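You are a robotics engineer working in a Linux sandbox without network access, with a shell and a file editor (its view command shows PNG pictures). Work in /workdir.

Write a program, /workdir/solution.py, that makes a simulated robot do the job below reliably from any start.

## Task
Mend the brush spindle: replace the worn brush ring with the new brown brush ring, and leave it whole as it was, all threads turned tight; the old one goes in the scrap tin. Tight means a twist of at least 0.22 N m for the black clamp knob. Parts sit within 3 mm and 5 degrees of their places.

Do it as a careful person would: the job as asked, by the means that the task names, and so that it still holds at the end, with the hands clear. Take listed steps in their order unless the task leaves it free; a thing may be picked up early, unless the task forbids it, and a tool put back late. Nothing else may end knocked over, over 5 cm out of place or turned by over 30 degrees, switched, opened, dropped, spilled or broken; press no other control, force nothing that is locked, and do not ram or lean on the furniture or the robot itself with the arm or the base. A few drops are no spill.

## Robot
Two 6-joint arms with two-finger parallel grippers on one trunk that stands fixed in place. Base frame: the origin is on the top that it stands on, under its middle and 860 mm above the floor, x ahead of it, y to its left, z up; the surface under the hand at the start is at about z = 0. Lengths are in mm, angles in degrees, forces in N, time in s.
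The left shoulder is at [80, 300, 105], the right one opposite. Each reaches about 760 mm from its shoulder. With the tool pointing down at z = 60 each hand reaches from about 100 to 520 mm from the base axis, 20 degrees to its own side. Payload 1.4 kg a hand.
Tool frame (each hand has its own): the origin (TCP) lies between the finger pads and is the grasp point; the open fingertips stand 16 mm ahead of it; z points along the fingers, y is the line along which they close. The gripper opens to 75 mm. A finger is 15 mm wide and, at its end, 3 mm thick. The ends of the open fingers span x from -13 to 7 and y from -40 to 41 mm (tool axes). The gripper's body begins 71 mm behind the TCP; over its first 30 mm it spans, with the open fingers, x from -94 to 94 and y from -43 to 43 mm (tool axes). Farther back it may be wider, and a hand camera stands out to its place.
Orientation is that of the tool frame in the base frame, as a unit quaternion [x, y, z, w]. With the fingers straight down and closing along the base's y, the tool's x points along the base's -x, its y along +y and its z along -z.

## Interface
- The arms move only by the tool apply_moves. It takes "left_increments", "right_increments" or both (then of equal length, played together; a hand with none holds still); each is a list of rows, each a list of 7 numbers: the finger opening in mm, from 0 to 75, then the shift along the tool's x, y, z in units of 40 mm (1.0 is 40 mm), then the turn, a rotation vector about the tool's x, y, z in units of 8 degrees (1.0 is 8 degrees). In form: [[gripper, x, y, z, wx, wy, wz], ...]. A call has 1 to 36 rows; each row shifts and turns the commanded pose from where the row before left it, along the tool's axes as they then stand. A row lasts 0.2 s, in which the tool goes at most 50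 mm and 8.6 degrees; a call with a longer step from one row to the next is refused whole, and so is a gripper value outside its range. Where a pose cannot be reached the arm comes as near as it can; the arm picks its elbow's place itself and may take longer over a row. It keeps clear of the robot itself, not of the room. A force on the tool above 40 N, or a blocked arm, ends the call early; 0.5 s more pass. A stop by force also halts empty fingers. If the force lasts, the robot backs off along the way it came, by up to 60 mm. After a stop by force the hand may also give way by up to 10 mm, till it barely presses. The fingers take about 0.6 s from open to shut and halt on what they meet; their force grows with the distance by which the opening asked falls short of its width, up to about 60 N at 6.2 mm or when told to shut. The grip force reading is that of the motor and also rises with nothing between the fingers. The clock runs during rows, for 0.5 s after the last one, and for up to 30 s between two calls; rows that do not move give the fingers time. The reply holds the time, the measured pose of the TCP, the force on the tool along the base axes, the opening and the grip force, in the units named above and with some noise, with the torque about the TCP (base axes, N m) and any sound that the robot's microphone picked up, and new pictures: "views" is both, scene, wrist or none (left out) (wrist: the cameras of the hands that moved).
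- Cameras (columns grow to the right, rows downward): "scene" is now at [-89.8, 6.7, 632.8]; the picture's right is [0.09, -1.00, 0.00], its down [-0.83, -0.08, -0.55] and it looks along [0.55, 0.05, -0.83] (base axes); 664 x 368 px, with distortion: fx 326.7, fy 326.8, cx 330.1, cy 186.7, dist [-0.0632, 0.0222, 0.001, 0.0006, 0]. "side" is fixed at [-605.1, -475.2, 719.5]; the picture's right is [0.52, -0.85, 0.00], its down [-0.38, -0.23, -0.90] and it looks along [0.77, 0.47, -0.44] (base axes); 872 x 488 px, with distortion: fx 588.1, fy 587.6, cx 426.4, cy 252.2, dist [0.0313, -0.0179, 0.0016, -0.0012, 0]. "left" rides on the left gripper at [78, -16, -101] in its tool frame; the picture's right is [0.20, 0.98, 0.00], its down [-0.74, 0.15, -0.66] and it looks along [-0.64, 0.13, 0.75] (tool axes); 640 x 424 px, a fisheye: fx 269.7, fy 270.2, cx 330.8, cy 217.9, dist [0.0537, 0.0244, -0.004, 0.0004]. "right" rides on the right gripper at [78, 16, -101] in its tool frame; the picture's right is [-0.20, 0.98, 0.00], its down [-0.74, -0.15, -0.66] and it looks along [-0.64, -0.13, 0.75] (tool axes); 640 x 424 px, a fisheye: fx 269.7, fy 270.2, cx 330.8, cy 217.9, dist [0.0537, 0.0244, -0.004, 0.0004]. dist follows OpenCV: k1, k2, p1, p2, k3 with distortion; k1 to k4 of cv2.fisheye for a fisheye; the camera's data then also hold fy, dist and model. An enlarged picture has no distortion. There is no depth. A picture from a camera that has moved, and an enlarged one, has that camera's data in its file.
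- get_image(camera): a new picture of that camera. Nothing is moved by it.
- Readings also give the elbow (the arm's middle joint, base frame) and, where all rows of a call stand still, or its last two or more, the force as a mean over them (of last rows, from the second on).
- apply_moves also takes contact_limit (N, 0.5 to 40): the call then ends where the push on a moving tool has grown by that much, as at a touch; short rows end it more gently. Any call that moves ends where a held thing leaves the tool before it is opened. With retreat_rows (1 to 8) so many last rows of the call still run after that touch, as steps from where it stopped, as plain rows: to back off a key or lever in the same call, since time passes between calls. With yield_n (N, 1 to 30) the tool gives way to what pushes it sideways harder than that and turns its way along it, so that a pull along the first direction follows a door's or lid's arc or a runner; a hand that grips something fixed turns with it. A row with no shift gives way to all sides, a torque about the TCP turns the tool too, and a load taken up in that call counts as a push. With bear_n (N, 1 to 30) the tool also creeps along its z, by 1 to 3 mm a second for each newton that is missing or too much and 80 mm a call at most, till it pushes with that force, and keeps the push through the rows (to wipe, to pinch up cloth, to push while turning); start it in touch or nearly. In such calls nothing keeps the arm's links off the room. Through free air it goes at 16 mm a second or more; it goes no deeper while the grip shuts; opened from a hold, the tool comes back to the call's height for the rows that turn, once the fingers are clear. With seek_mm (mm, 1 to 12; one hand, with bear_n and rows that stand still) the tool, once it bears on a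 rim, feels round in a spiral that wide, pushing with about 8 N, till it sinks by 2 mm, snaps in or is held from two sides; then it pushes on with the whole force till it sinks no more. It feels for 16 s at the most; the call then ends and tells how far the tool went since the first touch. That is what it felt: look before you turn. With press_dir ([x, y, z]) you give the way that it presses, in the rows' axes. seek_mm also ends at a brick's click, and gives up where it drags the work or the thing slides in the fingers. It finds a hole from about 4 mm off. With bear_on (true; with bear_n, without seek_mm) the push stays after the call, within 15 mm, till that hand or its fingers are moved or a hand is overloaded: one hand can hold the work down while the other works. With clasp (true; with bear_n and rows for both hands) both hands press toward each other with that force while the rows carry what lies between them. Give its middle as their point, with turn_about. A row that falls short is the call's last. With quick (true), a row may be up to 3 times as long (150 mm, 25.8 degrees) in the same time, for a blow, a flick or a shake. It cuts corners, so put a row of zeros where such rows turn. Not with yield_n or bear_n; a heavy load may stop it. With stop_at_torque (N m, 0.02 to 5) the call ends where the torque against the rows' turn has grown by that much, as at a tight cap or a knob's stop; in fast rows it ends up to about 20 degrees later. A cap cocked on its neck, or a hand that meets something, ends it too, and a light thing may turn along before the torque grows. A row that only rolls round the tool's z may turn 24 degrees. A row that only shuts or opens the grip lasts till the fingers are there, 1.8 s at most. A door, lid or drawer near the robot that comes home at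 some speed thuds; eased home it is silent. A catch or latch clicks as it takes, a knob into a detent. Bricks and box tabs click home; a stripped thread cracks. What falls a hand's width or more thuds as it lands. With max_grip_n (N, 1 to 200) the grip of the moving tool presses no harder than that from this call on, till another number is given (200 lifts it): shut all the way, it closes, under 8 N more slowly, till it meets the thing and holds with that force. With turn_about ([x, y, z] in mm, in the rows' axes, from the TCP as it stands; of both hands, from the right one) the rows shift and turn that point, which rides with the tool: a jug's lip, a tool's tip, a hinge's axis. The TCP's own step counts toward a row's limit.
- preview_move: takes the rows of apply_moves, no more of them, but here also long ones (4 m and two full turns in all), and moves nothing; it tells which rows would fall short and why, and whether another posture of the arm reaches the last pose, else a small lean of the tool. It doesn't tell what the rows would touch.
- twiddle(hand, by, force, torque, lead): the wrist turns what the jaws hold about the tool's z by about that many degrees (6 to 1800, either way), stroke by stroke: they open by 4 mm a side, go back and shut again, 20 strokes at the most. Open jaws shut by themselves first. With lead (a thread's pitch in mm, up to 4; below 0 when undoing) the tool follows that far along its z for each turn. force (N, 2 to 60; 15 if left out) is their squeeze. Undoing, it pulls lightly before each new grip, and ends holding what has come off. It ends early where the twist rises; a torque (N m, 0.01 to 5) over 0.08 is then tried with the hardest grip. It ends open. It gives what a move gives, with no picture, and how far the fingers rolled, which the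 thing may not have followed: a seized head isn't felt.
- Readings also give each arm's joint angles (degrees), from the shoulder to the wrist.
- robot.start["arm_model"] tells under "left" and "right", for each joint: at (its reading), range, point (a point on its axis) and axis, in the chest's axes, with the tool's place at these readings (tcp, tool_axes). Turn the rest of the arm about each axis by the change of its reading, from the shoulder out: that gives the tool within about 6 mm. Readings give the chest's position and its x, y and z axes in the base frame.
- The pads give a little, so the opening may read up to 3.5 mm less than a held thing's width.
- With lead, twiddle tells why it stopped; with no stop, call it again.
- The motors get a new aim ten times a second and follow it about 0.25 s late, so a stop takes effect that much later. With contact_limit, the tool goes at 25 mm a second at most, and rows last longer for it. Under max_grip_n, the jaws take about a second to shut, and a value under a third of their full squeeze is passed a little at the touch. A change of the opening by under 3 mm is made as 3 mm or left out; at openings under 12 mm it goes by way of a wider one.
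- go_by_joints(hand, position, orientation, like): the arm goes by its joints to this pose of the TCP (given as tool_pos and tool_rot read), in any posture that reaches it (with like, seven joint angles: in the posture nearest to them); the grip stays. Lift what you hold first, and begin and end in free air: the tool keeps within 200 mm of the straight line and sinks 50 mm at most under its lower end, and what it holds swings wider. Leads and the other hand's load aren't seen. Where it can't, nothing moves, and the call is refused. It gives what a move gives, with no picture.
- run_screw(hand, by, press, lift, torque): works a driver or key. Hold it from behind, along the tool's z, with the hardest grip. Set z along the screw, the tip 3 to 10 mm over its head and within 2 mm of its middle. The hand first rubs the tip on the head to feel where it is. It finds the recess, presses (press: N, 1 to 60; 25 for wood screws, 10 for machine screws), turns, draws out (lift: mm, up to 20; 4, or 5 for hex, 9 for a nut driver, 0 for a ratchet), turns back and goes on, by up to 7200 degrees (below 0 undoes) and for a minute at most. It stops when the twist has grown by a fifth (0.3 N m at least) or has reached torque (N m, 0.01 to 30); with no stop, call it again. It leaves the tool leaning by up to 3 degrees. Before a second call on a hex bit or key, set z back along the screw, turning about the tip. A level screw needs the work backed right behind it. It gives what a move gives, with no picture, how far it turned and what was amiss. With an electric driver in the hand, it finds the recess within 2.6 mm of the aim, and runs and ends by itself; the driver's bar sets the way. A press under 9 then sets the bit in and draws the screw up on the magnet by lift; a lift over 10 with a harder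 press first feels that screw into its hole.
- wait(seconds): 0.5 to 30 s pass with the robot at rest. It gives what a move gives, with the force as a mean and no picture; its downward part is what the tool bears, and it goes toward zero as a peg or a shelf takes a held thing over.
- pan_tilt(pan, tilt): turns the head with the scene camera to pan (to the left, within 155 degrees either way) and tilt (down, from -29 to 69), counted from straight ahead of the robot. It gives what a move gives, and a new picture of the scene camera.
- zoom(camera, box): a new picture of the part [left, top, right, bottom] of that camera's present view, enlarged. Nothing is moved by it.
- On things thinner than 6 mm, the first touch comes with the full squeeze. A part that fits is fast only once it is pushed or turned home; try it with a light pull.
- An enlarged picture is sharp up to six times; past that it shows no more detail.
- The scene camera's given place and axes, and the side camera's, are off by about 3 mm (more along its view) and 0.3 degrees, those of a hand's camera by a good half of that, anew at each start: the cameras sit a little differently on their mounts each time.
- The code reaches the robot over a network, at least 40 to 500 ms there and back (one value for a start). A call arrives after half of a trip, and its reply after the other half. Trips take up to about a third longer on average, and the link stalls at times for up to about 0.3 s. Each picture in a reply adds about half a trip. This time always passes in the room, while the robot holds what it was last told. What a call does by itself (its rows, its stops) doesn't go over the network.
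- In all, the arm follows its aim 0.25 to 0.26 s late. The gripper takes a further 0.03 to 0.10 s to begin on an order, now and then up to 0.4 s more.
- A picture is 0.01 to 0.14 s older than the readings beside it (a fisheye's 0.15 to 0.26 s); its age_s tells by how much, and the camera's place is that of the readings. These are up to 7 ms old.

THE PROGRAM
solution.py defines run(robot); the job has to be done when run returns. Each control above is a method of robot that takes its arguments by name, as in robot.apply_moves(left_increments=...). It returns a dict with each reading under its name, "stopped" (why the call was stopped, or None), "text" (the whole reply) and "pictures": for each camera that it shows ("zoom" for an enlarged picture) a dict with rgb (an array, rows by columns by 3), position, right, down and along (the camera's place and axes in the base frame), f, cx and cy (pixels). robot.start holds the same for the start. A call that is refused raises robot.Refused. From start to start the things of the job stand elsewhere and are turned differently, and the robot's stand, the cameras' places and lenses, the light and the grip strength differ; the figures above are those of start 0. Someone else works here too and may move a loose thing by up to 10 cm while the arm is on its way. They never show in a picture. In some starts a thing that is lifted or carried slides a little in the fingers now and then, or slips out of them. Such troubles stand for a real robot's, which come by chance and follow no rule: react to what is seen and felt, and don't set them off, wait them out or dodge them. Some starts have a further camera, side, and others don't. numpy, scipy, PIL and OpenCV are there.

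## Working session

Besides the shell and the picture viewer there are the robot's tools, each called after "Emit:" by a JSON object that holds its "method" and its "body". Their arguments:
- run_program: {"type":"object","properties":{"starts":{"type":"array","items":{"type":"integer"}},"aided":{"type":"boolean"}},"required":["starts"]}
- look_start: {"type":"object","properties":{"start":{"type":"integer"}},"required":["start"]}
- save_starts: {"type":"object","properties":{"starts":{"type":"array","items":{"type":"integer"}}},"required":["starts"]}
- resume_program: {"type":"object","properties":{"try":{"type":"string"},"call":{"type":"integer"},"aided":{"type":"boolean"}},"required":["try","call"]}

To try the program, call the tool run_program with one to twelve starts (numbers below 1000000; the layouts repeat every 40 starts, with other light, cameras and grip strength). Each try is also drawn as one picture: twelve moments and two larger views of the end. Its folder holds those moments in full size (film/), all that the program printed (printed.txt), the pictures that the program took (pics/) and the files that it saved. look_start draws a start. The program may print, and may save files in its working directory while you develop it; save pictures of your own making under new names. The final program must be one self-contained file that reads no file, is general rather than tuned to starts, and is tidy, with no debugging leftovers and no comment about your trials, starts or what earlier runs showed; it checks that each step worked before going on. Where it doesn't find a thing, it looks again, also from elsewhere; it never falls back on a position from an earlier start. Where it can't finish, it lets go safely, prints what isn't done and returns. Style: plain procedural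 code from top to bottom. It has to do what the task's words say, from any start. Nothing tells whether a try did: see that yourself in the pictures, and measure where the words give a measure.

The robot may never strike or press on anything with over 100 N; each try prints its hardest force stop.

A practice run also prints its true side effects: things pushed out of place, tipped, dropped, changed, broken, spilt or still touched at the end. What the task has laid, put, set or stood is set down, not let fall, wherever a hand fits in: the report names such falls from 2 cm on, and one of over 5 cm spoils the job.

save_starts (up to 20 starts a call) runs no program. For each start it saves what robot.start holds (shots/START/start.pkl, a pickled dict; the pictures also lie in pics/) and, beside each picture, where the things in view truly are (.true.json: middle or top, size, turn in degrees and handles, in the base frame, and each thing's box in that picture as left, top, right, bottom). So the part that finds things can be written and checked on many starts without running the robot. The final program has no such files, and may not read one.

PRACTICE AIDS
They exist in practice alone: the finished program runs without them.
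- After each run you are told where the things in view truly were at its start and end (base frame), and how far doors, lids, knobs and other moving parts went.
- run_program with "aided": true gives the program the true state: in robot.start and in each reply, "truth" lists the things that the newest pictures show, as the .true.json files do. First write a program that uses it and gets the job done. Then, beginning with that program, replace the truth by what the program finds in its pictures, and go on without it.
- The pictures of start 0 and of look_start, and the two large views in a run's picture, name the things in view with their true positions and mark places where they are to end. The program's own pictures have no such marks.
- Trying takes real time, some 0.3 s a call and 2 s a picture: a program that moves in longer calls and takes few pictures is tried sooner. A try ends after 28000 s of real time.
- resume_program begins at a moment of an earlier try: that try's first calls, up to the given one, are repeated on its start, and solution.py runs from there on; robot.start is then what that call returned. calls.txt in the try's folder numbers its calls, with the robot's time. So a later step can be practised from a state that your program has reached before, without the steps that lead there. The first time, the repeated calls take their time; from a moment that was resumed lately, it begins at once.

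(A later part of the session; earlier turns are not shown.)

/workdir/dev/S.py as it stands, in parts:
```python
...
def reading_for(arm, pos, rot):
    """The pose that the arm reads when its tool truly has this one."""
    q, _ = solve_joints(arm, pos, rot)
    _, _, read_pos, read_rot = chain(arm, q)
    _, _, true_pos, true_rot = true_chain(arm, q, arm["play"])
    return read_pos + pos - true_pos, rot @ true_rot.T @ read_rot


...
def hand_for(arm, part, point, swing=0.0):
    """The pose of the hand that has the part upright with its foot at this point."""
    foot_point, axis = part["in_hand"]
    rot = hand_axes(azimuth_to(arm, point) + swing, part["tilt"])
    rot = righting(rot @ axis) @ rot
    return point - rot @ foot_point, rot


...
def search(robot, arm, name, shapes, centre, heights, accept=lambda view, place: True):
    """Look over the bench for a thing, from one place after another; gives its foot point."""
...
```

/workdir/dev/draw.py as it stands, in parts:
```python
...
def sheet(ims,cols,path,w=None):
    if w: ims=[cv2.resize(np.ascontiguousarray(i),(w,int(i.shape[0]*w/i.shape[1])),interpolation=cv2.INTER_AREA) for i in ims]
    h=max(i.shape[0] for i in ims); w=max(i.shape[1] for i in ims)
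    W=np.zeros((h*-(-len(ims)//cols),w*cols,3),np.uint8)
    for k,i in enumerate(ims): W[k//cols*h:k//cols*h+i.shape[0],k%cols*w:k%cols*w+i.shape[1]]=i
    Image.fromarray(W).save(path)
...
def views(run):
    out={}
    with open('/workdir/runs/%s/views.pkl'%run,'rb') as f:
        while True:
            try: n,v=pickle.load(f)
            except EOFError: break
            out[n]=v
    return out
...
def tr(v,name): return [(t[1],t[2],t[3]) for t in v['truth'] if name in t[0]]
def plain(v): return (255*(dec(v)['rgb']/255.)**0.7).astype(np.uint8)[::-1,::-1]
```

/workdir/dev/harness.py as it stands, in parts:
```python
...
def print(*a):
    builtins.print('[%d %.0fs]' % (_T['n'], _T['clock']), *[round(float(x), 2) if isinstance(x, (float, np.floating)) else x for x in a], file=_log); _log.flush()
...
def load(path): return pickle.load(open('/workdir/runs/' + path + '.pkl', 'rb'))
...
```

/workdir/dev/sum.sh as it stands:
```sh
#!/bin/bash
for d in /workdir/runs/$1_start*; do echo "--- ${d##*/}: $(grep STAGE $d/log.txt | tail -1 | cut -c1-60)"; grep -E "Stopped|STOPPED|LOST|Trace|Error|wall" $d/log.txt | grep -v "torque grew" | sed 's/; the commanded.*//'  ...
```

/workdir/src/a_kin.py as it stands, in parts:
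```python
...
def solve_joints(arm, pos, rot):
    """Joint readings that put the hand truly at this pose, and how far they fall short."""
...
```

```bash
cd /workdir; cp -r src src_016; dev/sum.sh 016; for s in 17 20 21 23; do echo "== $s"; grep -E "stroke|torque grew" runs/016_start$s/log.txt | tail -9 | cut -c1-200; done
```

```text
--- 016_start17: [840 1182s] === STAGE done real 3465
[841 1184s] wall {'apply_moves': 3106, 'get_image': 111, 'zoom': 111, 'preview_move': 16} cpu 87.6 rss 294
--- 016_start18: [877 1282s] === STAGE done real 3678
[878 1285s] wall {'apply_moves': 3254, 'get_image': 136, 'zoom': 148, 'preview_move': 23} cpu 94.08 rss 295
--- 016_start19: [844 1174s] === STAGE done real 3545
[845 1177s] wall {'apply_moves': 3190, 'get_image': 119, 'zoom': 116, 'preview_move': 19} cpu 79.41 rss 297
--- 016_start20: [855 1354s] === STAGE done real 3919
[856 1357s] wall {'apply_moves': 3489, 'get_image': 140, 'zoom': 154, 'preview_move': 33} cpu 91.72 rss 290
--- 016_start21: [833 1171s] === STAGE done real 3444
[834 1173s] wall {'apply_moves': 3108, 'get_image': 113, 'zoom': 105, 'preview_move': 18} cpu 84.32 rss 288
--- 016_start22: [848 1324s] === STAGE done real 3766
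[849 1327s] wall {'apply_moves': 3353, 'get_image': 134, 'zoom': 138, 'preview_move': 29} cpu 83.7 rss 288
--- 016_start23: [834 1316s] === STAGE done real 3861
[835 1318s] wall {'apply_moves': 3442, 'get_image': 133, 'zoom': 141, 'preview_move': 27} cpu 91.25 rss 311
--- 016_start24: [855 1262s] === STAGE done real 3523
[856 1264s] wall {'apply_moves': 3118, 'get_image': 134, 'zoom': 132, 'preview_move': 22} cpu 82.65 rss 303
== 17
[801 1115s]     stroke -111.38 151.67 off [-1.27 -0.54 -0.55] w 34.0 F [-1.4, 0.8, 0.3] M 0.04
[803 1124s]     stroke -111.31 151.28 off [-2.1  -1.2   0.15] w 33.7 F [0.5, -0.8, 1.7] M 0.0
[805 1133s]     stroke -111.05 150.9 off [-1.85 -1.39 -0.36] w 33.7 F [0.7, 0.3, -0.3] M 0.04
[819 1148s]     stroke -55.18 151.15 off [-1.52  0.13  0.48] w 34.8 F [-0.8, 1.2, -0.8] M 0.05
[821 1158s]     stroke -111.03 150.76 off [-1.5   0.16  0.15] w 34.8 F [-0.7, 1.5, -0.1] M 0.06
[823 1165s]   STOPPED stopped in row 9 (left hand): the torque grew by the amount asked; the commanded pose is now the measured one
[823 1165s]     stroke -58.68 150.56 off [-1.23 -0.57  0.63] w 34.0 F [1.2, 0.0, 0.8] M -0.03
[838 1180s]   STOPPED stopped in row 2 (left hand): the torque grew by the amount asked; the commanded pose is now the measured one
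[838 1180s]     stroke -1.91 150.59 off [-3.05  0.16  0.07] w 33.7 F [-0.6, -0.3, -0.5] M -0.02
== 20
[817 1280s]     stroke -110.95 152.82 off [-0.1   0.63  0.81] w 34.1 F [0.0, -1.2, 3.1] M 0.07
[819 1290s]     stroke -110.47 152.43 off [-0.7   1.23  1.69] w 33.5 F [3.1, -2.4, 2.4] M 0.07
[821 1298s]     stroke -110.87 152.05 off [-0.76  0.73  1.68] w 33.5 F [2.9, 0.6, 1.3] M 0.03
[834 1316s]     stroke -55.16 151.45 off [ 0.66 -0.67  0.33] w 34.7 F [0.6, -0.4, 1.0] M 0.05
[836 1325s]     stroke -110.45 151.07 off [0.96 1.85 0.52] w 34.7 F [1.9, -1.0, 0.9] M 0.04
[838 1334s]   STOPPED stopped in row 9 (left hand): the torque grew by the amount asked; the commanded pose is now the measured one
[838 1334s]     stroke -63.4 150.85 off [-0.79  0.88  0.47] w 34.4 F [1.3, 1.0, 0.4] M -0.04
[853 1351s]   STOPPED stopped in row 3 (left hand): the torque grew by the amount asked; the commanded pose is now the measured one
[853 1351s]     stroke -3.74 151.05 off [-1.34  0.12 -0.23] w 33.5 F [1.6, 0.9, 0.4] M -0.04
== 21
[796 1106s]     stroke -110.79 151.91 off [-1.05  0.02  0.4 ] w 33.8 F [0.3, 0.0, 0.8] M 0.05
[798 1114s]     stroke -110.88 151.52 off [ 0.02 -1.   -0.92] w 33.5 F [1.1, 0.2, 0.2] M 0.03
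[800 1123s]     stroke -110.74 151.14 off [ 0.14 -0.31 -1.48] w 33.8 F [2.0, 0.5, 1.2] M 0.04
[814 1139s]     stroke -55.25 150.86 off [-1.04  0.04  0.41] w 34.9 F [0.5, 1.7, 1.4] M 0.03
[816 1147s]     stroke -111.05 150.48 off [-1.53 -1.27  0.87] w 34.9 F [2.6, -1.0, 3.5] M 0.03
[818 1156s]   STOPPED stopped in row 10 (left hand): the torque grew by the amount asked; the commanded pose is now the measured one
[818 1156s]     stroke -70.08 150.23 off [-1.5  -1.04  0.44] w 34.6 F [0.6, 0.8, 0.6] M -0.04
[831 1168s]   STOPPED stopped in row 3 (left hand): the torque grew by the amount asked; the commanded pose is now the measured one
[831 1168s]     stroke -4.69 149.99 off [-0.56  0.54 -0.28] w 33.5 F [0.8, 0.3, -0.2] M -0.12
== 23
[797 1244s]     stroke -110.97 152.61 off [ 0.57 -0.28  2.19] w 34.3 F [0.6, -0.1, 0.2] M 0.08
[799 1253s]     stroke -111.28 152.22 off [ 0.41 -0.59  3.17] w 33.6 F [0.5, -0.6, 3.6] M 0.06
[801 1262s]     stroke -111.2 151.84 off [ 0.69 -1.36  3.37] w 33.2 F [0.3, -0.9, 0.5] M 0.06
[814 1279s]     stroke -55.01 151.41 off [ 0.9   1.07 -0.11] w 34.6 F [4.3, -1.9, 2.1] M 0.1
[816 1288s]     stroke -110.82 151.03 off [0.28 2.19 1.02] w 34.6 F [0.8, 1.0, 0.6] M 0.07
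[818 1296s]   STOPPED stopped in row 11 (left hand): the torque grew by the amount asked; the commanded pose is now the measured one
[818 1296s]     stroke -74.95 150.77 off [-0.32  0.77  0.97] w 34.3 F [0.6, -0.7, 0.4] M -0.05
[832 1313s]   STOPPED stopped in row 3 (left hand): the torque grew by the amount asked; the commanded pose is now the measured one
[832 1313s]     stroke -12.92 151.2 off [-1.96  2.79 -0.58] w 33.2 F [0.5, 1.2, 0.0] M -0.04
```

```bash
cd /workdir; cat dev/draw.py | head -50; python3 - <<'E'
import pickle
for s in (17,20,23):
    f=open(f'runs/016_start{s}/views.pkl','rb'); last=None; out=[]
    while True:
        try: n,v=pickle.load(f)
        except EOFError: break
        for t in v['truth']:
            if 'knob' in t[0] and (t[1],t[2])!=last:
                last=(t[1],t[2]); out.append('%d:%s/%s'%(n,t[1][2],t[2]))
    print(s,' '.join(out))
E
grep -E "stroke|pull|STAGE|touch" runs/016_start20/log.txt | awk '/STAGE knob/{f=1} f' | cut -c1-120 | head -14;  grep -E "stroke|pull|STAGE|touch" runs/016_start17/log.txt | awk '/STAGE knob/{f=1} f' | cut -c1-120 | head -8
```

```text
import numpy as np, cv2
from PIL import Image
def overlay(S,view,items,scale=1,flip=True,crop=None):
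    im=(255*(view['rgb']/255.)**0.8).astype(np.uint8)
    im=cv2.resize(im,None,fx=scale,fy=scale,interpolation=cv2.INTER_CUBIC)
    for it in items:
        shape,p=it[:2]; ax=it[2] if len(it)>2 else S.UP; col=it[3] if len(it)>3 else (0,255,0)
        pts,n=S.outline(view,shape,p,ax,spacing=2.5)
        for u in (S.project(view,pts)+.5)*scale-.5: cv2.circle(im,(int(round(u[0]*16)),int(round(u[1]*16))),12,col,-1,cv2.LINE_AA,4)
    return im[::-1,::-1] if flip else im
def sheet(ims,cols,path,w=None):
    if w: ims=[cv2.resize(np.ascontiguousarray(i),(w,int(i.shape[0]*w/i.shape[1])),interpolation=cv2.INTER_AREA) for i in ims]
    h=max(i.shape[0] for i in ims); w=max(i.shape[1] for i in ims)
    W=np.zeros((h*-(-len(ims)//cols),w*cols,3),np.uint8)
    for k,i in enumerate(ims): W[k//cols*h:k//cols*h+i.shape[0],k%cols*w:k%cols*w+i.shape[1]]=i
    Image.fromarray(W).save(path)
import pickle
def views(run):
    out={}
    with open('/workdir/runs/%s/views.pkl'%run,'rb') as f:
        while True:
            try: n,v=pickle.load(f)
            except EOFError: break
            out[n]=v
    return out
def dec(v):
    v=dict(v); v['rgb']=cv2.imdecode(v['jpg'],1); return v
def tr(v,name): return [(t[1],t[2],t[3]) for t in v['truth'] if name in t[0]]
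def plain(v): return (255*(dec(v)['rgb']/255.)**0.7).astype(np.uint8)[::-1,::-1]
17 2:160.0/-90.0 121:162.0/159.0 152:164.0/51.0 190:166.0/-56.0 220:64.0/-99.0 230:10.0/-100.0 714:214.0/-69.0 717:189.0/-30.0 736:167.0/-135.0 760:165.0/-25.0 784:163.0/82.0 810:161.0/-170.0 827:160.0/-38.0
20 2:160.0/-90.0 120:162.0/155.0 153:164.0/47.0 190:166.0/-61.0 219:63.0/-67.0 225:65.0/-140.0 235:10.0/-140.0 737:215.0/-119.0 740:189.0/-74.0 755:167.0/-178.0 778:165.0/-67.0 802:163.0/42.0 825:161.0/150.0 842:160.0/-81.0
23 2:160.0/-90.0 121:162.0/157.0 155:164.0/48.0 191:166.0/-58.0 218:67.0/-134.0 228:10.0/-135.0 711:213.0/-71.0 714:188.0/-24.0 731:167.0/-134.0 757:165.0/-28.0 782:163.0/80.0 805:161.0/-171.0 822:160.0/-56.0
[725 1066s] === STAGE knob real 2732
[747 1100s]     touch [289.91  76.48 160.09] behind 3.57 F [2.3, -3.2, 4.6]
[748 1105s]     stroke -111.35 156.13 off [ 0.53 -0.6   3.01] w 33.8 F [1.3, 0.0, 3.8] M 0.05
[750 1107s]     pull 0.48
[764 1125s]     stroke -55.01 157.95 off [ 0.12  0.43 -0.65] w 34.7 F [2.2, 0.6, 1.4] M 0.04
[766 1134s]     stroke -110.97 157.56 off [-0.02  0.21  0.09] w 34.4 F [2.5, 0.5, -0.4] M 0.08
[768 1143s]     stroke -110.76 157.18 off [0.13 0.4  0.24] w 34.1 F [2.7, -0.8, 0.5] M 0.07
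[770 1152s]     stroke -110.95 156.79 off [-0.4   0.12  0.41] w 33.8 F [2.3, -3.0, 4.6] M 0.06
[772 1162s]     stroke -110.66 156.41 off [0.06 1.13 1.26] w 33.5 F [4.1, -0.3, 4.0] M 0.07
[774 1171s]     stroke -110.39 156.02 off [0.04 0.23 0.87] w 33.5 F [1.8, -2.7, 2.8] M 0.04
[788 1189s]     stroke -54.59 155.95 off [-0.09 -0.58 -0.64] w 34.7 F [1.5, 0.8, 1.0] M 0.04
[790 1199s]     stroke -111.07 155.57 off [-0.25 -0.71 -0.06] w 34.7 F [1.4, -1.6, 2.3] M 0.07
[792 1208s]     stroke -110.97 155.18 off [-0.23 -0.62  0.54] w 34.4 F [0.6, -1.0, 1.3] M 0.05
[794 1217s]     stroke -111.1 154.8 off [ 0.38 -0.    0.34] w 34.1 F [2.7, 0.1, 0.6] M 0.01
[702 919s] === STAGE knob real 2410
[727 951s]     touch [290.02  76.17 157.92] behind 5.71 F [0.8, -2.4, 6.3]
[728 954s]     stroke -110.72 151.83 off [ 0.67 -1.59  5.67] w 33.7 F [2.7, -0.4, 5.1] M 0.05
[730 956s]     pull 0.34
[745 972s]     stroke -55.39 157.61 off [-0.96 -0.85 -0.44] w 34.8 F [0.7, -1.1, 1.3] M 0.06
[747 980s]     stroke -111.16 157.22 off [-1.44 -0.54  0.17] w 34.8 F [0.3, -0.1, 2.0] M 0.07
[749 988s]     stroke -111.09 156.84 off [-1.37 -0.86 -0.06] w 34.4 F [2.9, -2.4, 2.3] M 0.09
[751 997s]     stroke -111.36 156.45 off [-1.33 -1.44 -0.01] w 34.0 F [1.1, -0.4, 1.8] M 0.05
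```

```bash
cd /workdir; cat > dev/odd.sh <<'E'
#!/bin/bash
for d in /workdir/runs/$1_start*; do echo "${d##*/}: grasps $(grep -c ' grasp ' $d/log.txt) (knob $(grep -c 'grasp clamp' $d/log.txt)) setdowns $(grep -c 'set down' $d/log.txt) hovers $(grep -c ' hover ' $d/log.txt) searches $(( $(grep -c likely $d/log.txt) / 3 )) lost $(grep -c LOST $d/log.txt) stops $(grep STOPPED $d/log.txt | grep -vc 'torque grew') low-support $(grep inspect $d/log.txt | awk '$NF<0.36{printf "%s%s ", $1, $NF}')"; done
E
chmod +x dev/odd.sh; dev/odd.sh 016; sed -n '/^\[2[01][0-9] /p;/^\[2[23][0-9] /p' runs/016_start20/log.txt | cut -c1-170; grep -E "grasp|set down|STAGE|likely" runs/016_start18/log.txt | cut -c1-90 | awk '/STAGE off washer/{f=1} f' | head -60
```

```text
016_start17: grasps 22 (knob 10) setdowns 7 hovers 7 searches 4 lost 0 stops 0 low-support 
016_start18: grasps 24 (knob 10) setdowns 7 hovers 8 searches 6 lost 0 stops 0 low-support [6870.03 [6920.3 [7050.29 
016_start19: grasps 22 (knob 10) setdowns 7 hovers 7 searches 4 lost 0 stops 0 low-support 
016_start20: grasps 23 (knob 10) setdowns 8 hovers 7 searches 5 lost 0 stops 0 low-support [5090.04 [5140.19 
016_start21: grasps 22 (knob 10) setdowns 7 hovers 7 searches 4 lost 0 stops 0 low-support 
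016_start22: grasps 22 (knob 10) setdowns 8 hovers 7 searches 4 lost 0 stops 0 low-support 
016_start23: grasps 22 (knob 10) setdowns 7 hovers 7 searches 4 lost 0 stops 0 low-support 
016_start24: grasps 22 (knob 10) setdowns 7 hovers 7 searches 4 lost 0 stops 0 low-support 
[201 366s]     stroke 55.69 157.62 off [-0.19  0.34 -0.04] w 34.7 F [-1.1, 2.8, 0.0] M -0.05
[202 367s]     pull 0.27
[205 377s]     stroke 111.2 158.01 off [0.9  0.11 1.03] w 34.4 F [0.8, -2.4, 0.7] M -0.04
[206 378s]     pull 0.3
[209 388s]     stroke 111.34 158.4 off [0.54 0.06 1.11] w 34.1 F [0.4, -0.5, 1.3] M -0.07
[210 388s]     pull 0.52
[213 399s]     stroke 111.48 158.78 off [-0.28 -0.76  0.98] w 33.8 F [0.2, -1.2, 0.9] M -0.02
[214 400s]     pull 6.1
[216 401s]   set down clamp knob [415.  117.5   2. ] 0
[219 405s]     load [ 2.7  -0.28 -0.4 ] lean [ 0.26 -1.24 -0.  ] support 0.53 w 33.8
[222 409s]   set down clamp knob [167.5  42.5   2. ] -30
[225 415s]     load [-0.65 -0.01 -0.47] lean [0.17 0.39 0.  ] support 0.64 w 33.8
[231 423s]     touch [167.37  43.49   1.76] behind 4.55 F [0.9, -0.1, 4.2]
[236 427s]     inspect [167.37  43.49   2.  ] -> [166.47  42.19   1.53] support 0.74
[237 431s] === STAGE off washer real 1425
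[230 397s] === STAGE off washer real 1333
[241 404s]   grasp washer [295.62  76.09 141.  ] 0
[252 417s]   set down washer [422.5 110.    2. ] 0
[268 437s] === STAGE off felt ring real 1419
[280 446s]   grasp felt ring [295.63  75.34 110.  ] 0
[291 461s]   set down felt ring [ 370. -100.    2.] 0
[305 479s] === STAGE off upper spacer real 1498
[316 486s]   grasp upper spacer [296.05  76.08  98.  ] 0
[328 504s]   set down upper spacer [ 422.5 -197.5    2. ] 0
[342 523s] === STAGE off black ring real 1571
[352 530s]   grasp black ring [296.03  76.07  67.  ] 0
[363 549s]   set down black ring [190. -10.   2.] 0
[379 568s] === STAGE off lower spacer real 1660
[390 575s]   grasp lower spacer [295.78  76.19  55.  ] 0
[401 596s]   set down lower spacer [ 295. -115.    2.] -45
[415 615s] === STAGE scrap real 1751
[420 619s]   grasp worn ring [295.8   76.13  24.  ] 0
[435 646s]   set down worn ring [341.12 224.93  -0.  ] 0
[452 665s] === STAGE on brown ring real 1846
[454 667s]   grasp brown ring [ 334.89 -190.38    5.07] 0
[498 721s] === STAGE on lower spacer real 1970
[499 721s]   grasp lower spacer [ 298.78 -113.97    3.88] 0
[542 774s] === STAGE on black ring real 2077
[543 774s]   grasp black ring [189.64  -7.41   0.54] 0
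[583 822s] === STAGE on upper spacer real 2177
[584 822s]   grasp upper spacer [ 424.32 -196.79    4.17] 0
[639 884s] === STAGE on felt ring real 2310
[640 884s]   grasp felt ring [370.77 -98.03   3.59] 0
[681 931s] === STAGE on washer real 2438
[683 934s]   grasp washer [424.78 110.01  -1.26] 0
[694 952s]     likely [484.78 116.01  12.  ] 0.63
[694 952s]     likely [508.78 365.01   2.  ] 0.3
[694 952s]     likely [388.78 173.01   2.  ] 0.27
[696 952s]   grasp washer [489.7  115.43   7.33] 0
[707 969s]     likely [486.7  115.43  12.  ] 0.63
[707 969s]     likely [501.7  358.43  12.  ] 0.26
[707 969s]     likely [ 549.7  -124.57    2.  ] 0.25
[709 969s]   grasp washer [491.94 115.04   6.3 ] 0
[746 1013s] === STAGE knob real 2615
[747 1013s]   grasp clamp knob [166.57  71.79   1.61] 0
[780 1059s]   grasp clamp knob [295.72  76.26 158.83] 0
[803 1118s]   grasp clamp knob [295.71  76.13 155.63] 0
[826 1178s]   grasp clamp knob [295.76  76.29 153.66] 0
[849 1238s]   grasp clamp knob [295.95  76.1  151.71] 0
[867 1270s]   grasp clamp knob [296.06  76.39 150.87] 0
[877 1282s] === STAGE done real 3678
```

```bash
cd /workdir; sed -n '/^\[6[89][0-9] /p;/^\[7[0-2][0-9] /p' runs/016_start18/log.txt | cut -c1-150; grep -E "^(217|218|220|221) " runs/016_start20/trace.txt | cut -c1-420; grep -B1 -A2 "set down" runs/016_start22/log.txt | cut -c1-130 | head -30; python3 - <<'E'
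import sys; sys.path.insert(0,'dev')
import draw
V=draw.views('016_start18')
for n in (687,692,694,695,700,705,713):
    if n in V: print(n, draw.tr(V[n],'washer'))
draw.sheet([draw.plain(V[n]) for n in V if 685<n<716],4,'view/a.png',w=400)
print([n for n in V if 685<n<716])
E
```

```text
[680 929s]     inspect [295.92  76.4  110.  ] -> [296.16  76.5  109.26] support 0.62
[680 929s]     colour [194.77 181.51 154.85] [181.61 135.9   82.32] felt ring
[681 931s] === STAGE on washer real 2438
[683 934s]   grasp washer [424.78 110.01  -1.26] 0
[687 944s]     inspect [424.78 110.01  -1.26] -> [423.56 109.89  -2.34] support 0.03
[691 949s]     inspect [295.92  76.4    0.  ] -> [295.62  76.32  -0.  ] support 0.51
[692 949s]     inspect [295.62  76.32 141.  ] -> [288.93  80.05 140.11] support 0.3
[694 952s]     likely [484.78 116.01  12.  ] 0.63
[694 952s]     likely [508.78 365.01   2.  ] 0.3
[694 952s]     likely [388.78 173.01   2.  ] 0.27
[695 952s]     inspect [484.78 116.01  12.  ] -> [489.7  115.43   7.33] support 0.54
[696 952s]   grasp washer [489.7  115.43   7.33] 0
[700 960s]     inspect [489.7  115.43   7.33] -> [493.81 113.98   1.6 ] support 0.5
[704 966s]     inspect [295.62  76.32  -0.  ] -> [295.97  76.35  -0.  ] support 0.51
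[705 966s]     inspect [295.97  76.35 141.  ] -> [289.23  79.98 140.  ] support 0.29
[707 969s]     likely [486.7  115.43  12.  ] 0.63
[707 969s]     likely [501.7  358.43  12.  ] 0.26
[707 969s]     likely [ 549.7  -124.57    2.  ] 0.25
[708 969s]     inspect [486.7  115.43  12.  ] -> [491.94 115.04   6.3 ] support 0.54
[709 969s]   grasp washer [491.94 115.04   6.3 ] 0
[713 978s]     inspect [491.94 115.04   6.3 ] -> [493.94 114.29   1.35] support 0.5
[718 986s]     steer 5 [ 0.74 -0.06  0.92]
[723 993s]     inspect [295.97  76.35  -0.  ] -> [295.57  76.32  -0.  ] support 0.5
[727 996s]     load [-4.22 -1.49 -2.16] lean [ 0.01 -0.38 -0.  ] support 0.82 w 34.6
[728 996s]     hover [-0.   -0.07  0.  ] 0.49
217 apply_moves left {'left_increments': 6} t 402.9 wall 4.7 [424.6, 104.9, 206.4] F [-1.0, 0.8, -2.1] M [-0.07, -0.13, 0.01] w 33.8 50.6 q [28.4, 29.4, 0.0, 47.8, 83.4, 91.0, 1.0] []
218 apply_moves left {'left_increments': 8} t 405.2 wall 5.3 [403.4, 114.6, 80.1] F [0.2, -0.4, -0.7] M [0.01, -0.02, 0.0] w 33.8 50.3 q [28.7, 22.7, 0.0, 86.7, 56.1, 91.0, 1.0] []
220 apply_moves left {'left_increments': 10} t 408.5 wall 7.2 [405.5, 115.4, 199.1] F [-1.6, 1.5, -1.3] M [-0.11, -0.12, -0.02] w 33.8 50.4 q [28.4, 26.7, 0.0, 53.4, 84.3, 90.8, 0.6] ['left hand out of reach, approached as far as the arm can: row 9 (row 9: joint 4 at its end (1 is at the shoulder); short by 6.0 mm and 0.0 degrees)']
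221 apply_moves left {'left_increments': 2} t 409.4 wall 2.1 [405.3, 115.3, 198.6] F [0.1, 0.4, -0.9] M [-0.07, -0.11, -0.01] w 33.8 50.5 q [28.4, 26.6, 0.0, 53.6, 84.2, 90.8, 0.6] ['left hand out of reach, approached as far as the arm can: row 1 (row 1: joint 4 at its end (1 is at the shoulder); short by 5.0 mm and 1.0 degrees)']
[214 393s]     pull 5.4
[216 394s]   set down clamp knob [175.  35.   2.] -45
[219 401s]     load [-0.99 -0.68 -0.11] lean [ 0.08 -0.53  0.  ] support 0.63 w 33.9
[225 409s]     touch [175.21  34.14   1.61] behind 4.33 F [-0.2, -1.3, 5.2]
--
[252 439s]     drawn 0.5 F [0.0, 0.0, -1.7]
[253 439s]   set down washer [422.5 117.5   2. ] 0
[256 444s]     load [-0.12 -0.99  0.01] lean [ 0.01 -0.21  0.  ] support 0.77 w 34.5
[264 453s]     touch [424.06 118.14  -0.51] behind 5.66 F [-1.3, 1.1, 2.6]
--
[291 488s]     drawn 1.77 F [-0.9, -0.5, -1.5]
[292 488s]   set down felt ring [ 385.  -122.5    2. ] 0
[295 493s]     load [ 0.37 -1.56  0.29] lean [ 0.01 -0.07  0.  ] support 0.69 w 29.5
[300 500s]     touch [ 388.03 -122.93    3.78] behind 4.24 F [-0.6, -0.4, 2.4]
--
[328 534s]     drawn 2.37 F [-0.6, -1.4, -0.5]
[329 534s]   set down upper spacer [ 287.5 -115.     2. ] 0
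[332 539s]     load [-0.28 -1.45  0.36] lean [-0.49 -0.18  0.  ] support 0.87 w 24.0
[337 546s]     touch [ 288.86 -115.1     3.65] behind 3.25 F [-1.0, -1.0, 3.0]
--
[363 579s]     drawn 3.78 F [-1.0, -0.6, -0.5]
[364 579s]   set down black ring [152.5 110.    2. ] 0
[367 584s]     load [ 0.28 -1.66 -0.17] lean [-0.5   0.03 -0.  ] support 0.71 w 29.5
[370 589s]     touch [153.73 110.53   9.5 ] behind 3.0 F [0.9, 0.1, -0.7]
[372 592s]   set down black ring [182.5 155.    2. ] 0
[375 596s]     load [ 0.06 -0.05 -0.06] lean [-0.06 -0.13  0.  ] support 0.7 w 29.5
[382 605s]     touch [184.61 155.27   0.15] behind 3.62 F [-0.8, 0.1, 0.7]
--
[408 642s]     drawn 1.46 F [-0.1, -0.6, -0.4]
[409 642s]   set down lower spacer [ 235.  -122.5    2. ] 0
687 [([497.0, 111.0, 5.0], -80.0, 0)]
692 [([497.0, 111.0, 5.0], -80.0, 0)]
694 [([497.0, 111.0, 5.0], -80.0, 0)]
695 [([497.0, 111.0, 5.0], -80.0, 0)]
700 [([497.0, 111.0, 5.0], -80.0, 0)]
705 [([497.0, 111.0, 5.0], -80.0, 0)]
713 [([497.0, 111.0, 5.0], -80.0, 0)]
[686, 687, 690, 691, 692, 694, 695, 699, 700, 703, 704, 705, 707, 708, 712, 713]
```

View /workdir/view/a.png

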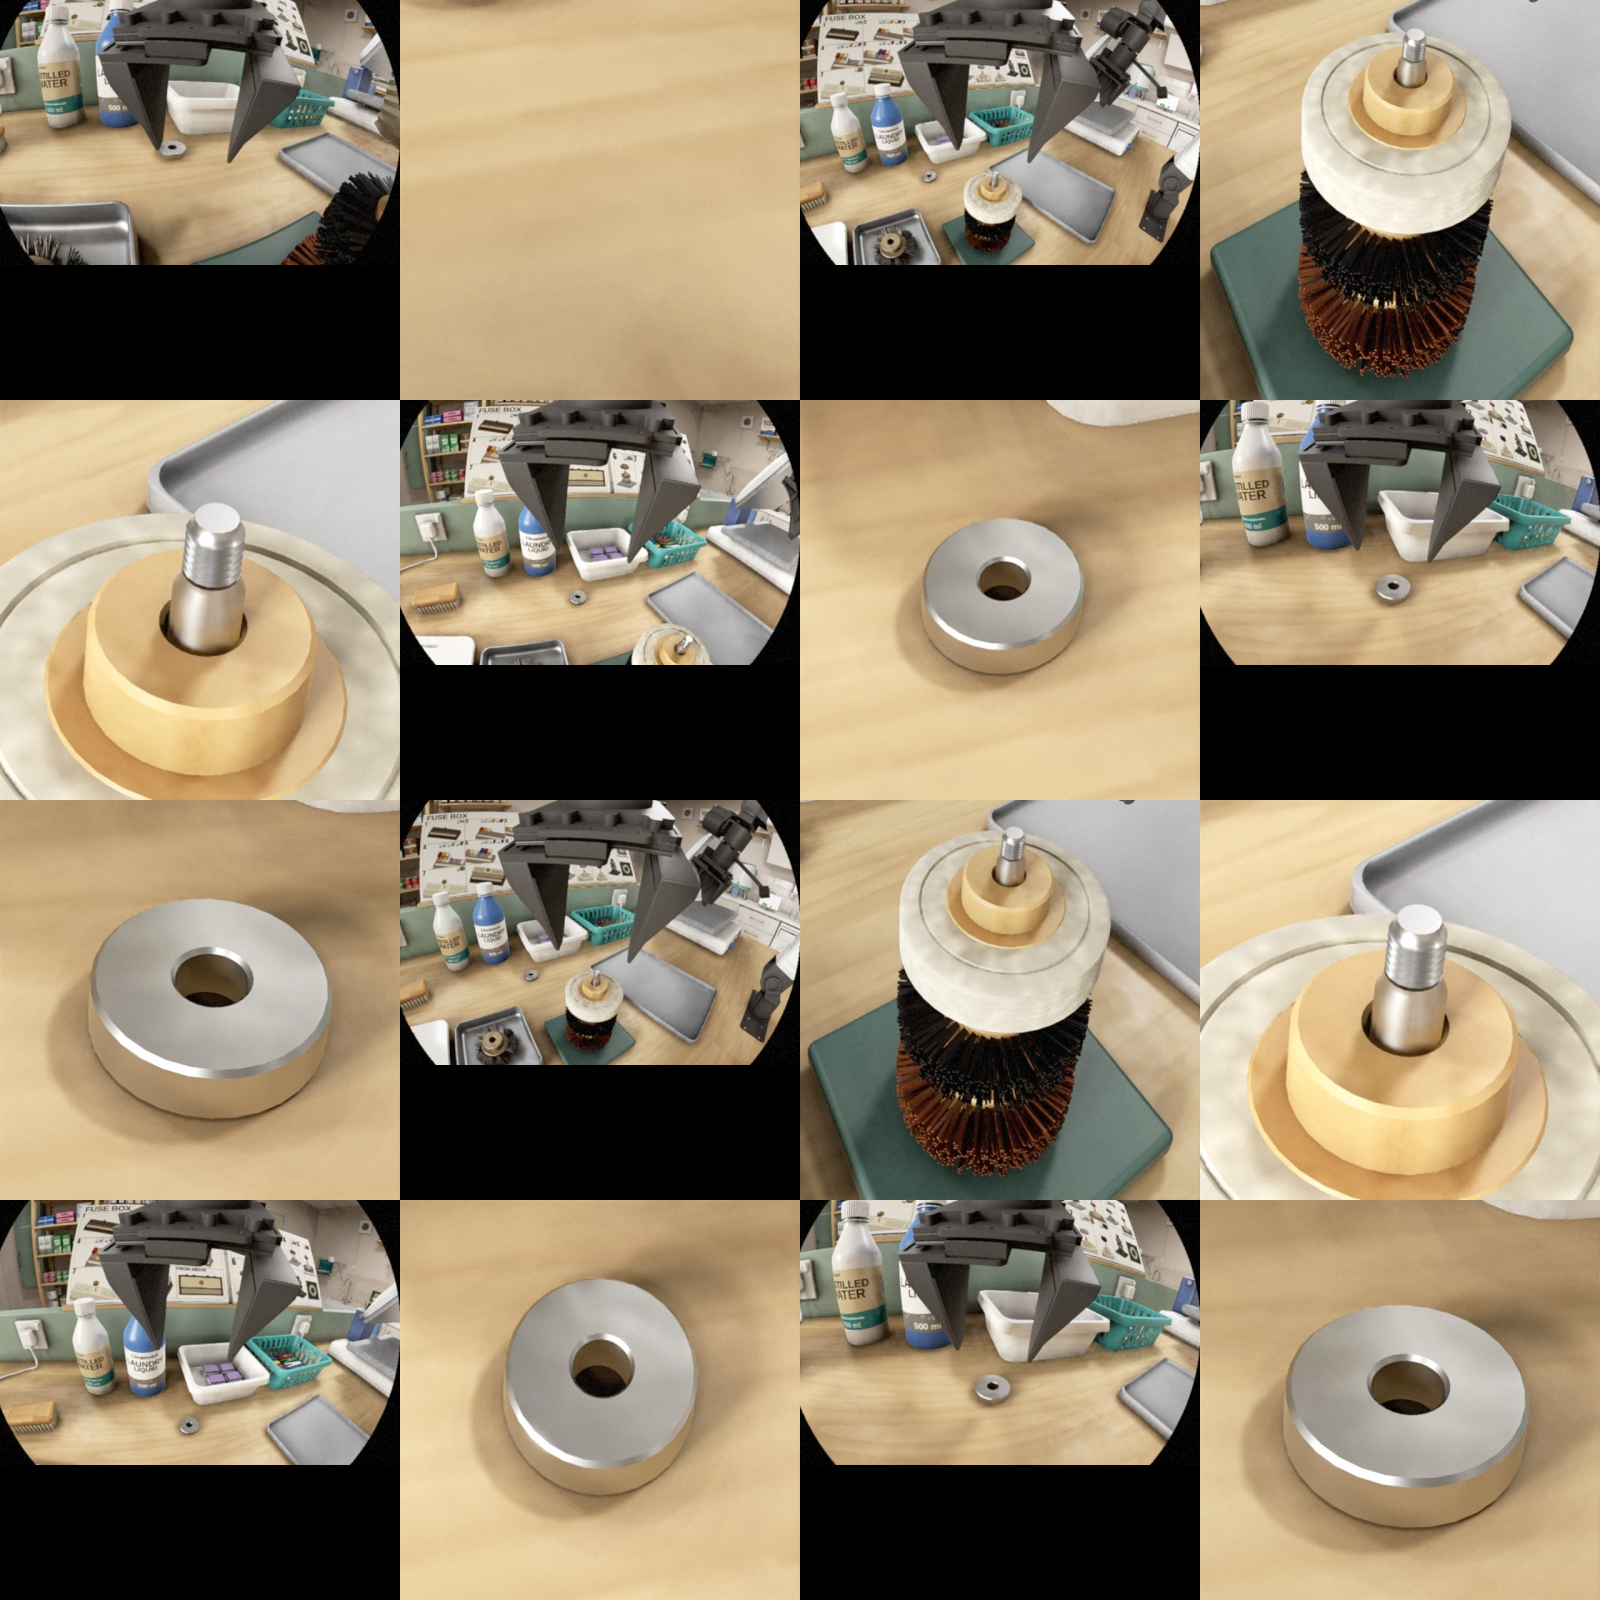

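```bash
cd /workdir; grep -E "^(213|214|215|216) " runs/016_start20/trace.txt | cut -c1-480; python3 - <<'E'
import sys,re,glob; sys.path.insert(0,'dev')
import draw, numpy as np
np.set_printoptions(precision=1,suppress=True)
V=draw.views('016_start20')
v=V[219]; print(v['tool_pos'], v['tool_pos']+v['tool_rot']@v['load'][1], v['tool_rot'][:,2], draw.tr(v,'knob'))
# supports of part fits, by kind of check
import collections
S=collections.defaultdict(list)
for f in sorted(glob.glob('runs/01[56]_*/log.txt')):
    for l in open(f):
        m=re.search(r'inspect \[(.*?)\] -> \[(.*?)\] support ([-.\d]+)',l)
        if m:
            g,p=[np.array(m.group(i).split(),float) for i in (1,2)]
            kind='stand' if abs(p[2])<0.015 and abs(g[2])<.015 else 'spindle' if g[2]>20 else 'bench'
            S[kind].append((float(m.group(3)),np.linalg.norm((p-g)[:2]),p[2]-g[2],f.split('/')[1],l.split()[0]))
for k,v in S.items():
    v.sort(); print(k,len(v)); [print('   %.2f lat %.1f dz %.1f %s %s'%x) for x in v[:14]]
v=sorted(S['spindle'],key=lambda x:-x[1])[:8]; [print('lat   %.2f lat %.1f dz %.1f %s %s'%x) for x in v]
v=sorted(S['spindle'],key=lambda x:-abs(x[2]))[:6]; [print('dz   %.2f lat %.1f dz %.1f %s %s'%x) for x in v]
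E
```

```text
213 apply_moves left {'left_increments': 14} t 398.8 wall 27.5 [290.4, 61.6, 186.6] F [0.2, -1.2, 0.9] M [-0.01, -0.02, -0.02] w 33.8 50.3 q [45.2, 8.5, 0.0, 80.5, 78.4, 100.6, 54.6] []
214 apply_moves left {'left_increments': 1} t 399.7 wall 6.2 [290.2, 62.7, 192.6] F [-1.3, 0.8, -1.3] M [-0.03, -0.03, 0.01] w 33.8 50.1 q [45.0, 8.8, 0.0, 78.8, 79.9, 100.5, 54.5] []
215 apply_moves left {'left_increments': 2} t 400.8 wall 3.6 [289.8, 62.9, 204.6] F [-0.1, 1.1, -0.8] M [0.0, -0.02, -0.04] w 33.8 50.5 q [45.1, 9.2, 0.0, 75.5, 82.4, 100.6, 54.6] []
[401.  125.1  75.8] [401.8 124.8  55.3] [ 0.1 -0.1 -1. ] [([405.0, 124.0, 63.0], -67.0, 3)]
bench 356
   0.00 lat 0.2 dz 0.2 015_start5 [512
   0.00 lat 0.6 dz 0.2 015_start8 [595
   0.03 lat 1.2 dz -1.1 016_start18 [687
   0.04 lat 0.8 dz -0.5 016_start20 [509
   0.09 lat 11.5 dz -0.2 015_start13 [541
   0.12 lat 11.3 dz 3.7 015_start16 [540
   0.14 lat 9.0 dz -4.8 015_start5 [520
   0.16 lat 4.1 dz 5.1 015_start5 [522
   0.18 lat 6.2 dz 4.5 015_start5 [519
   0.40 lat 6.3 dz -2.3 016_start21 [61
   0.41 lat 2.3 dz 2.9 015_start16 [19
   0.41 lat 4.7 dz 0.0 015_start12 [61
   0.42 lat 1.0 dz 1.8 015_start8 [19
   0.43 lat 1.5 dz 2.8 015_start14 [19
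stand 356
   0.38 lat 0.8 dz -0.0 015_start13 [721
   0.39 lat 0.6 dz -0.0 015_start6 [731
   0.40 lat 0.1 dz -0.0 016_start23 [712
   0.40 lat 0.2 dz 0.0 015_start13 [765
   0.40 lat 0.3 dz 0.0 015_start12 [647
   0.40 lat 0.4 dz -0.0 016_start24 [731
   0.40 lat 0.7 dz 0.0 015_start13 [740
   0.41 lat 0.1 dz -0.0 015_start12 [730
   0.41 lat 0.1 dz -0.0 016_start21 [717
   0.42 lat 0.1 dz 0.0 015_start16 [123
   0.42 lat 0.1 dz 0.0 016_start21 [236
   0.42 lat 0.3 dz 0.0 015_start13 [790
   0.42 lat 0.3 dz -0.0 016_start21 [680
   0.42 lat 0.5 dz -0.0 015_start16 [724
spindle 348
   0.15 lat 12.8 dz 4.7 015_start16 [544
   0.17 lat 12.9 dz -0.3 015_start8 [599
   0.18 lat 11.0 dz -0.1 015_start13 [545
   0.19 lat 8.3 dz 1.9 015_start5 [516
   0.19 lat 10.3 dz -1.2 016_start20 [514
   0.29 lat 7.7 dz -1.0 016_start18 [705
   0.30 lat 7.7 dz -0.9 016_start18 [692
   0.53 lat 0.9 dz -0.2 015_start16 [820
   0.54 lat 0.2 dz 0.2 016_start19 [536
   0.54 lat 0.7 dz -0.4 015_start8 [546
   0.55 lat 0.3 dz -0.0 016_start22 [546
   0.55 lat 0.7 dz 0.3 016_start23 [534
   0.55 lat 0.7 dz -0.0 016_start20 [560
   0.56 lat 0.2 dz -1.1 015_start16 [746
lat   0.17 lat 12.9 dz -0.3 015_start8 [599
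lat   0.15 lat 12.8 dz 4.7 015_start16 [544
lat   0.18 lat 11.0 dz -0.1 015_start13 [545
lat   0.19 lat 10.3 dz -1.2 016_start20 [514
lat   0.19 lat 8.3 dz 1.9 015_start5 [516
lat   0.30 lat 7.7 dz -0.9 016_start18 [692
lat   0.29 lat 7.7 dz -1.0 016_start18 [705
lat   0.62 lat 3.3 dz 0.4 015_start5 [505
dz   0.15 lat 12.8 dz 4.7 015_start16 [544
dz   0.19 lat 8.3 dz 1.9 015_start5 [516
dz   0.66 lat 1.7 dz -1.8 016_start21 [240
dz   0.65 lat 1.5 dz -1.8 016_start21 [704
dz   0.68 lat 1.8 dz -1.7 016_start24 [248
dz   0.70 lat 1.4 dz -1.7 016_start24 [716
```

```bash
cd /workdir; sed -n '215,222p' runs/016_start20/calls.txt | cut -c1-600; python3 - <<'E'
import sys,pickle; sys.path.insert(0,'dev')
import numpy as np, S, draw
np.set_printoptions(precision=1,suppress=True)
arms,bench,parts=pickle.load(open('runs/016_start20/state_0088.pkl','rb')) if __import__('os').path.exists('runs/016_start20/state_0088.pkl') else pickle.load(open(sorted(__import__('glob').glob('runs/016_start20/state_*'))[0],'rb'))
a=arms['left']; k=parts[3]; print(a['limits'], a['offset'], a['flex'])
for z in (178,55,13):
    p,r=S.hand_for(a,k,np.array([415,117.5,z]),0); q,e=S.solve_joints(a,p,r); print(z,p,q,round(e,2),S.reading_for(a,p,r)[0])
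E
grep -h "out of reach" runs/01[56]_*/trace.txt | sed -E 's/.*(row [0-9]+: [^;]*; short by [0-9.]+ mm and [0-9.]+ degrees).*/\1/' | sed -E 's/row [0-9]+: //' | sort | uniq -c | sort -rn | head; for d in runs/01[56]_*; do echo -n "${d##*/}: "; grep "out of reach" $d/trace.txt | grep apply | cut -d' ' -f1 | tr '\n' ' '; echo; done
```

```text
215 400.8 s apply_moves
216 401.0 s preview_move
217 402.9 s apply_moves
218 405.2 s apply_moves
219 405.5 s zoom
220 408.5 s apply_moves
221 409.4 s apply_moves
222 409.7 s preview_move
[[-148.  -88.    2.  -88.    2. -118.]
 [ 173.  118.  175.   88.  178.  118.]] [-0.   0.8  0.2  4.2 -1.7 -1.3] [ 0.   0.   0.  -0.   0.1 -0. ]
178 [413.5 118.4 198.4] [28.  29.4 48.1 85.6 90.7  0.5] 0.0 [417.  111.9 203.6]
55 [413.5 118.4  75.4] [28.3 23.7 85.4 54.1 90.8  0.8] 0.0 [417.1 109.5  80.8]
13 [413.5 118.4  33.4] [28.4 25.4 92.6 45.1 90.8  0.9] 0.0 [417.1 108.8  38.8]
      6 joint 4 at its end (1 is at the shoulder); short by 7.0 mm and 0.0 degrees
      6 joint 4 at its end (1 is at the shoulder); short by 6.0 mm and 0.0 degrees
      5 joint 4 at its end (1 is at the shoulder); short by 8.0 mm and 0.0 degrees
      4 joint 4 at its end (1 is at the shoulder); short by 9.0 mm and 0.0 degrees
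      4 joint 4 at its end (1 is at the shoulder); short by 13.0 mm and 1.0 degrees
      4 joint 4 at its end (1 is at the shoulder); short by 11.0 mm and 0.0 degrees
      3 joint 4 at its end (1 is at the shoulder); short by 5.0 mm and 1.0 degrees
      3 joint 4 at its end (1 is at the shoulder); short by 5.0 mm and 0.0 degrees
      3 joint 4 at its end (1 is at the shoulder); short by 11.0 mm and 1.0 degrees
      2 joint 4 at its end (1 is at the shoulder); short by 9.0 mm and 1.0 degrees
015_start12: 153 154 191 192 218 219 731 746 771 772 797 798 821 822 
015_start13: 
015_start14: 
015_start15: 
015_start16: 
015_start5: 
015_start6: 
015_start8: 
016_start17: 118 119 149 150 187 188 215 216 716 733 734 757 758 781 782 807 808 
016_start18: 
016_start19: 
016_start20: 220 221 
016_start21: 
016_start22: 
016_start23: 
016_start24: 120 121 147 154 155 176 191 192 204 217 218 732 740 748 749 772 773 798 799 823 824 
```

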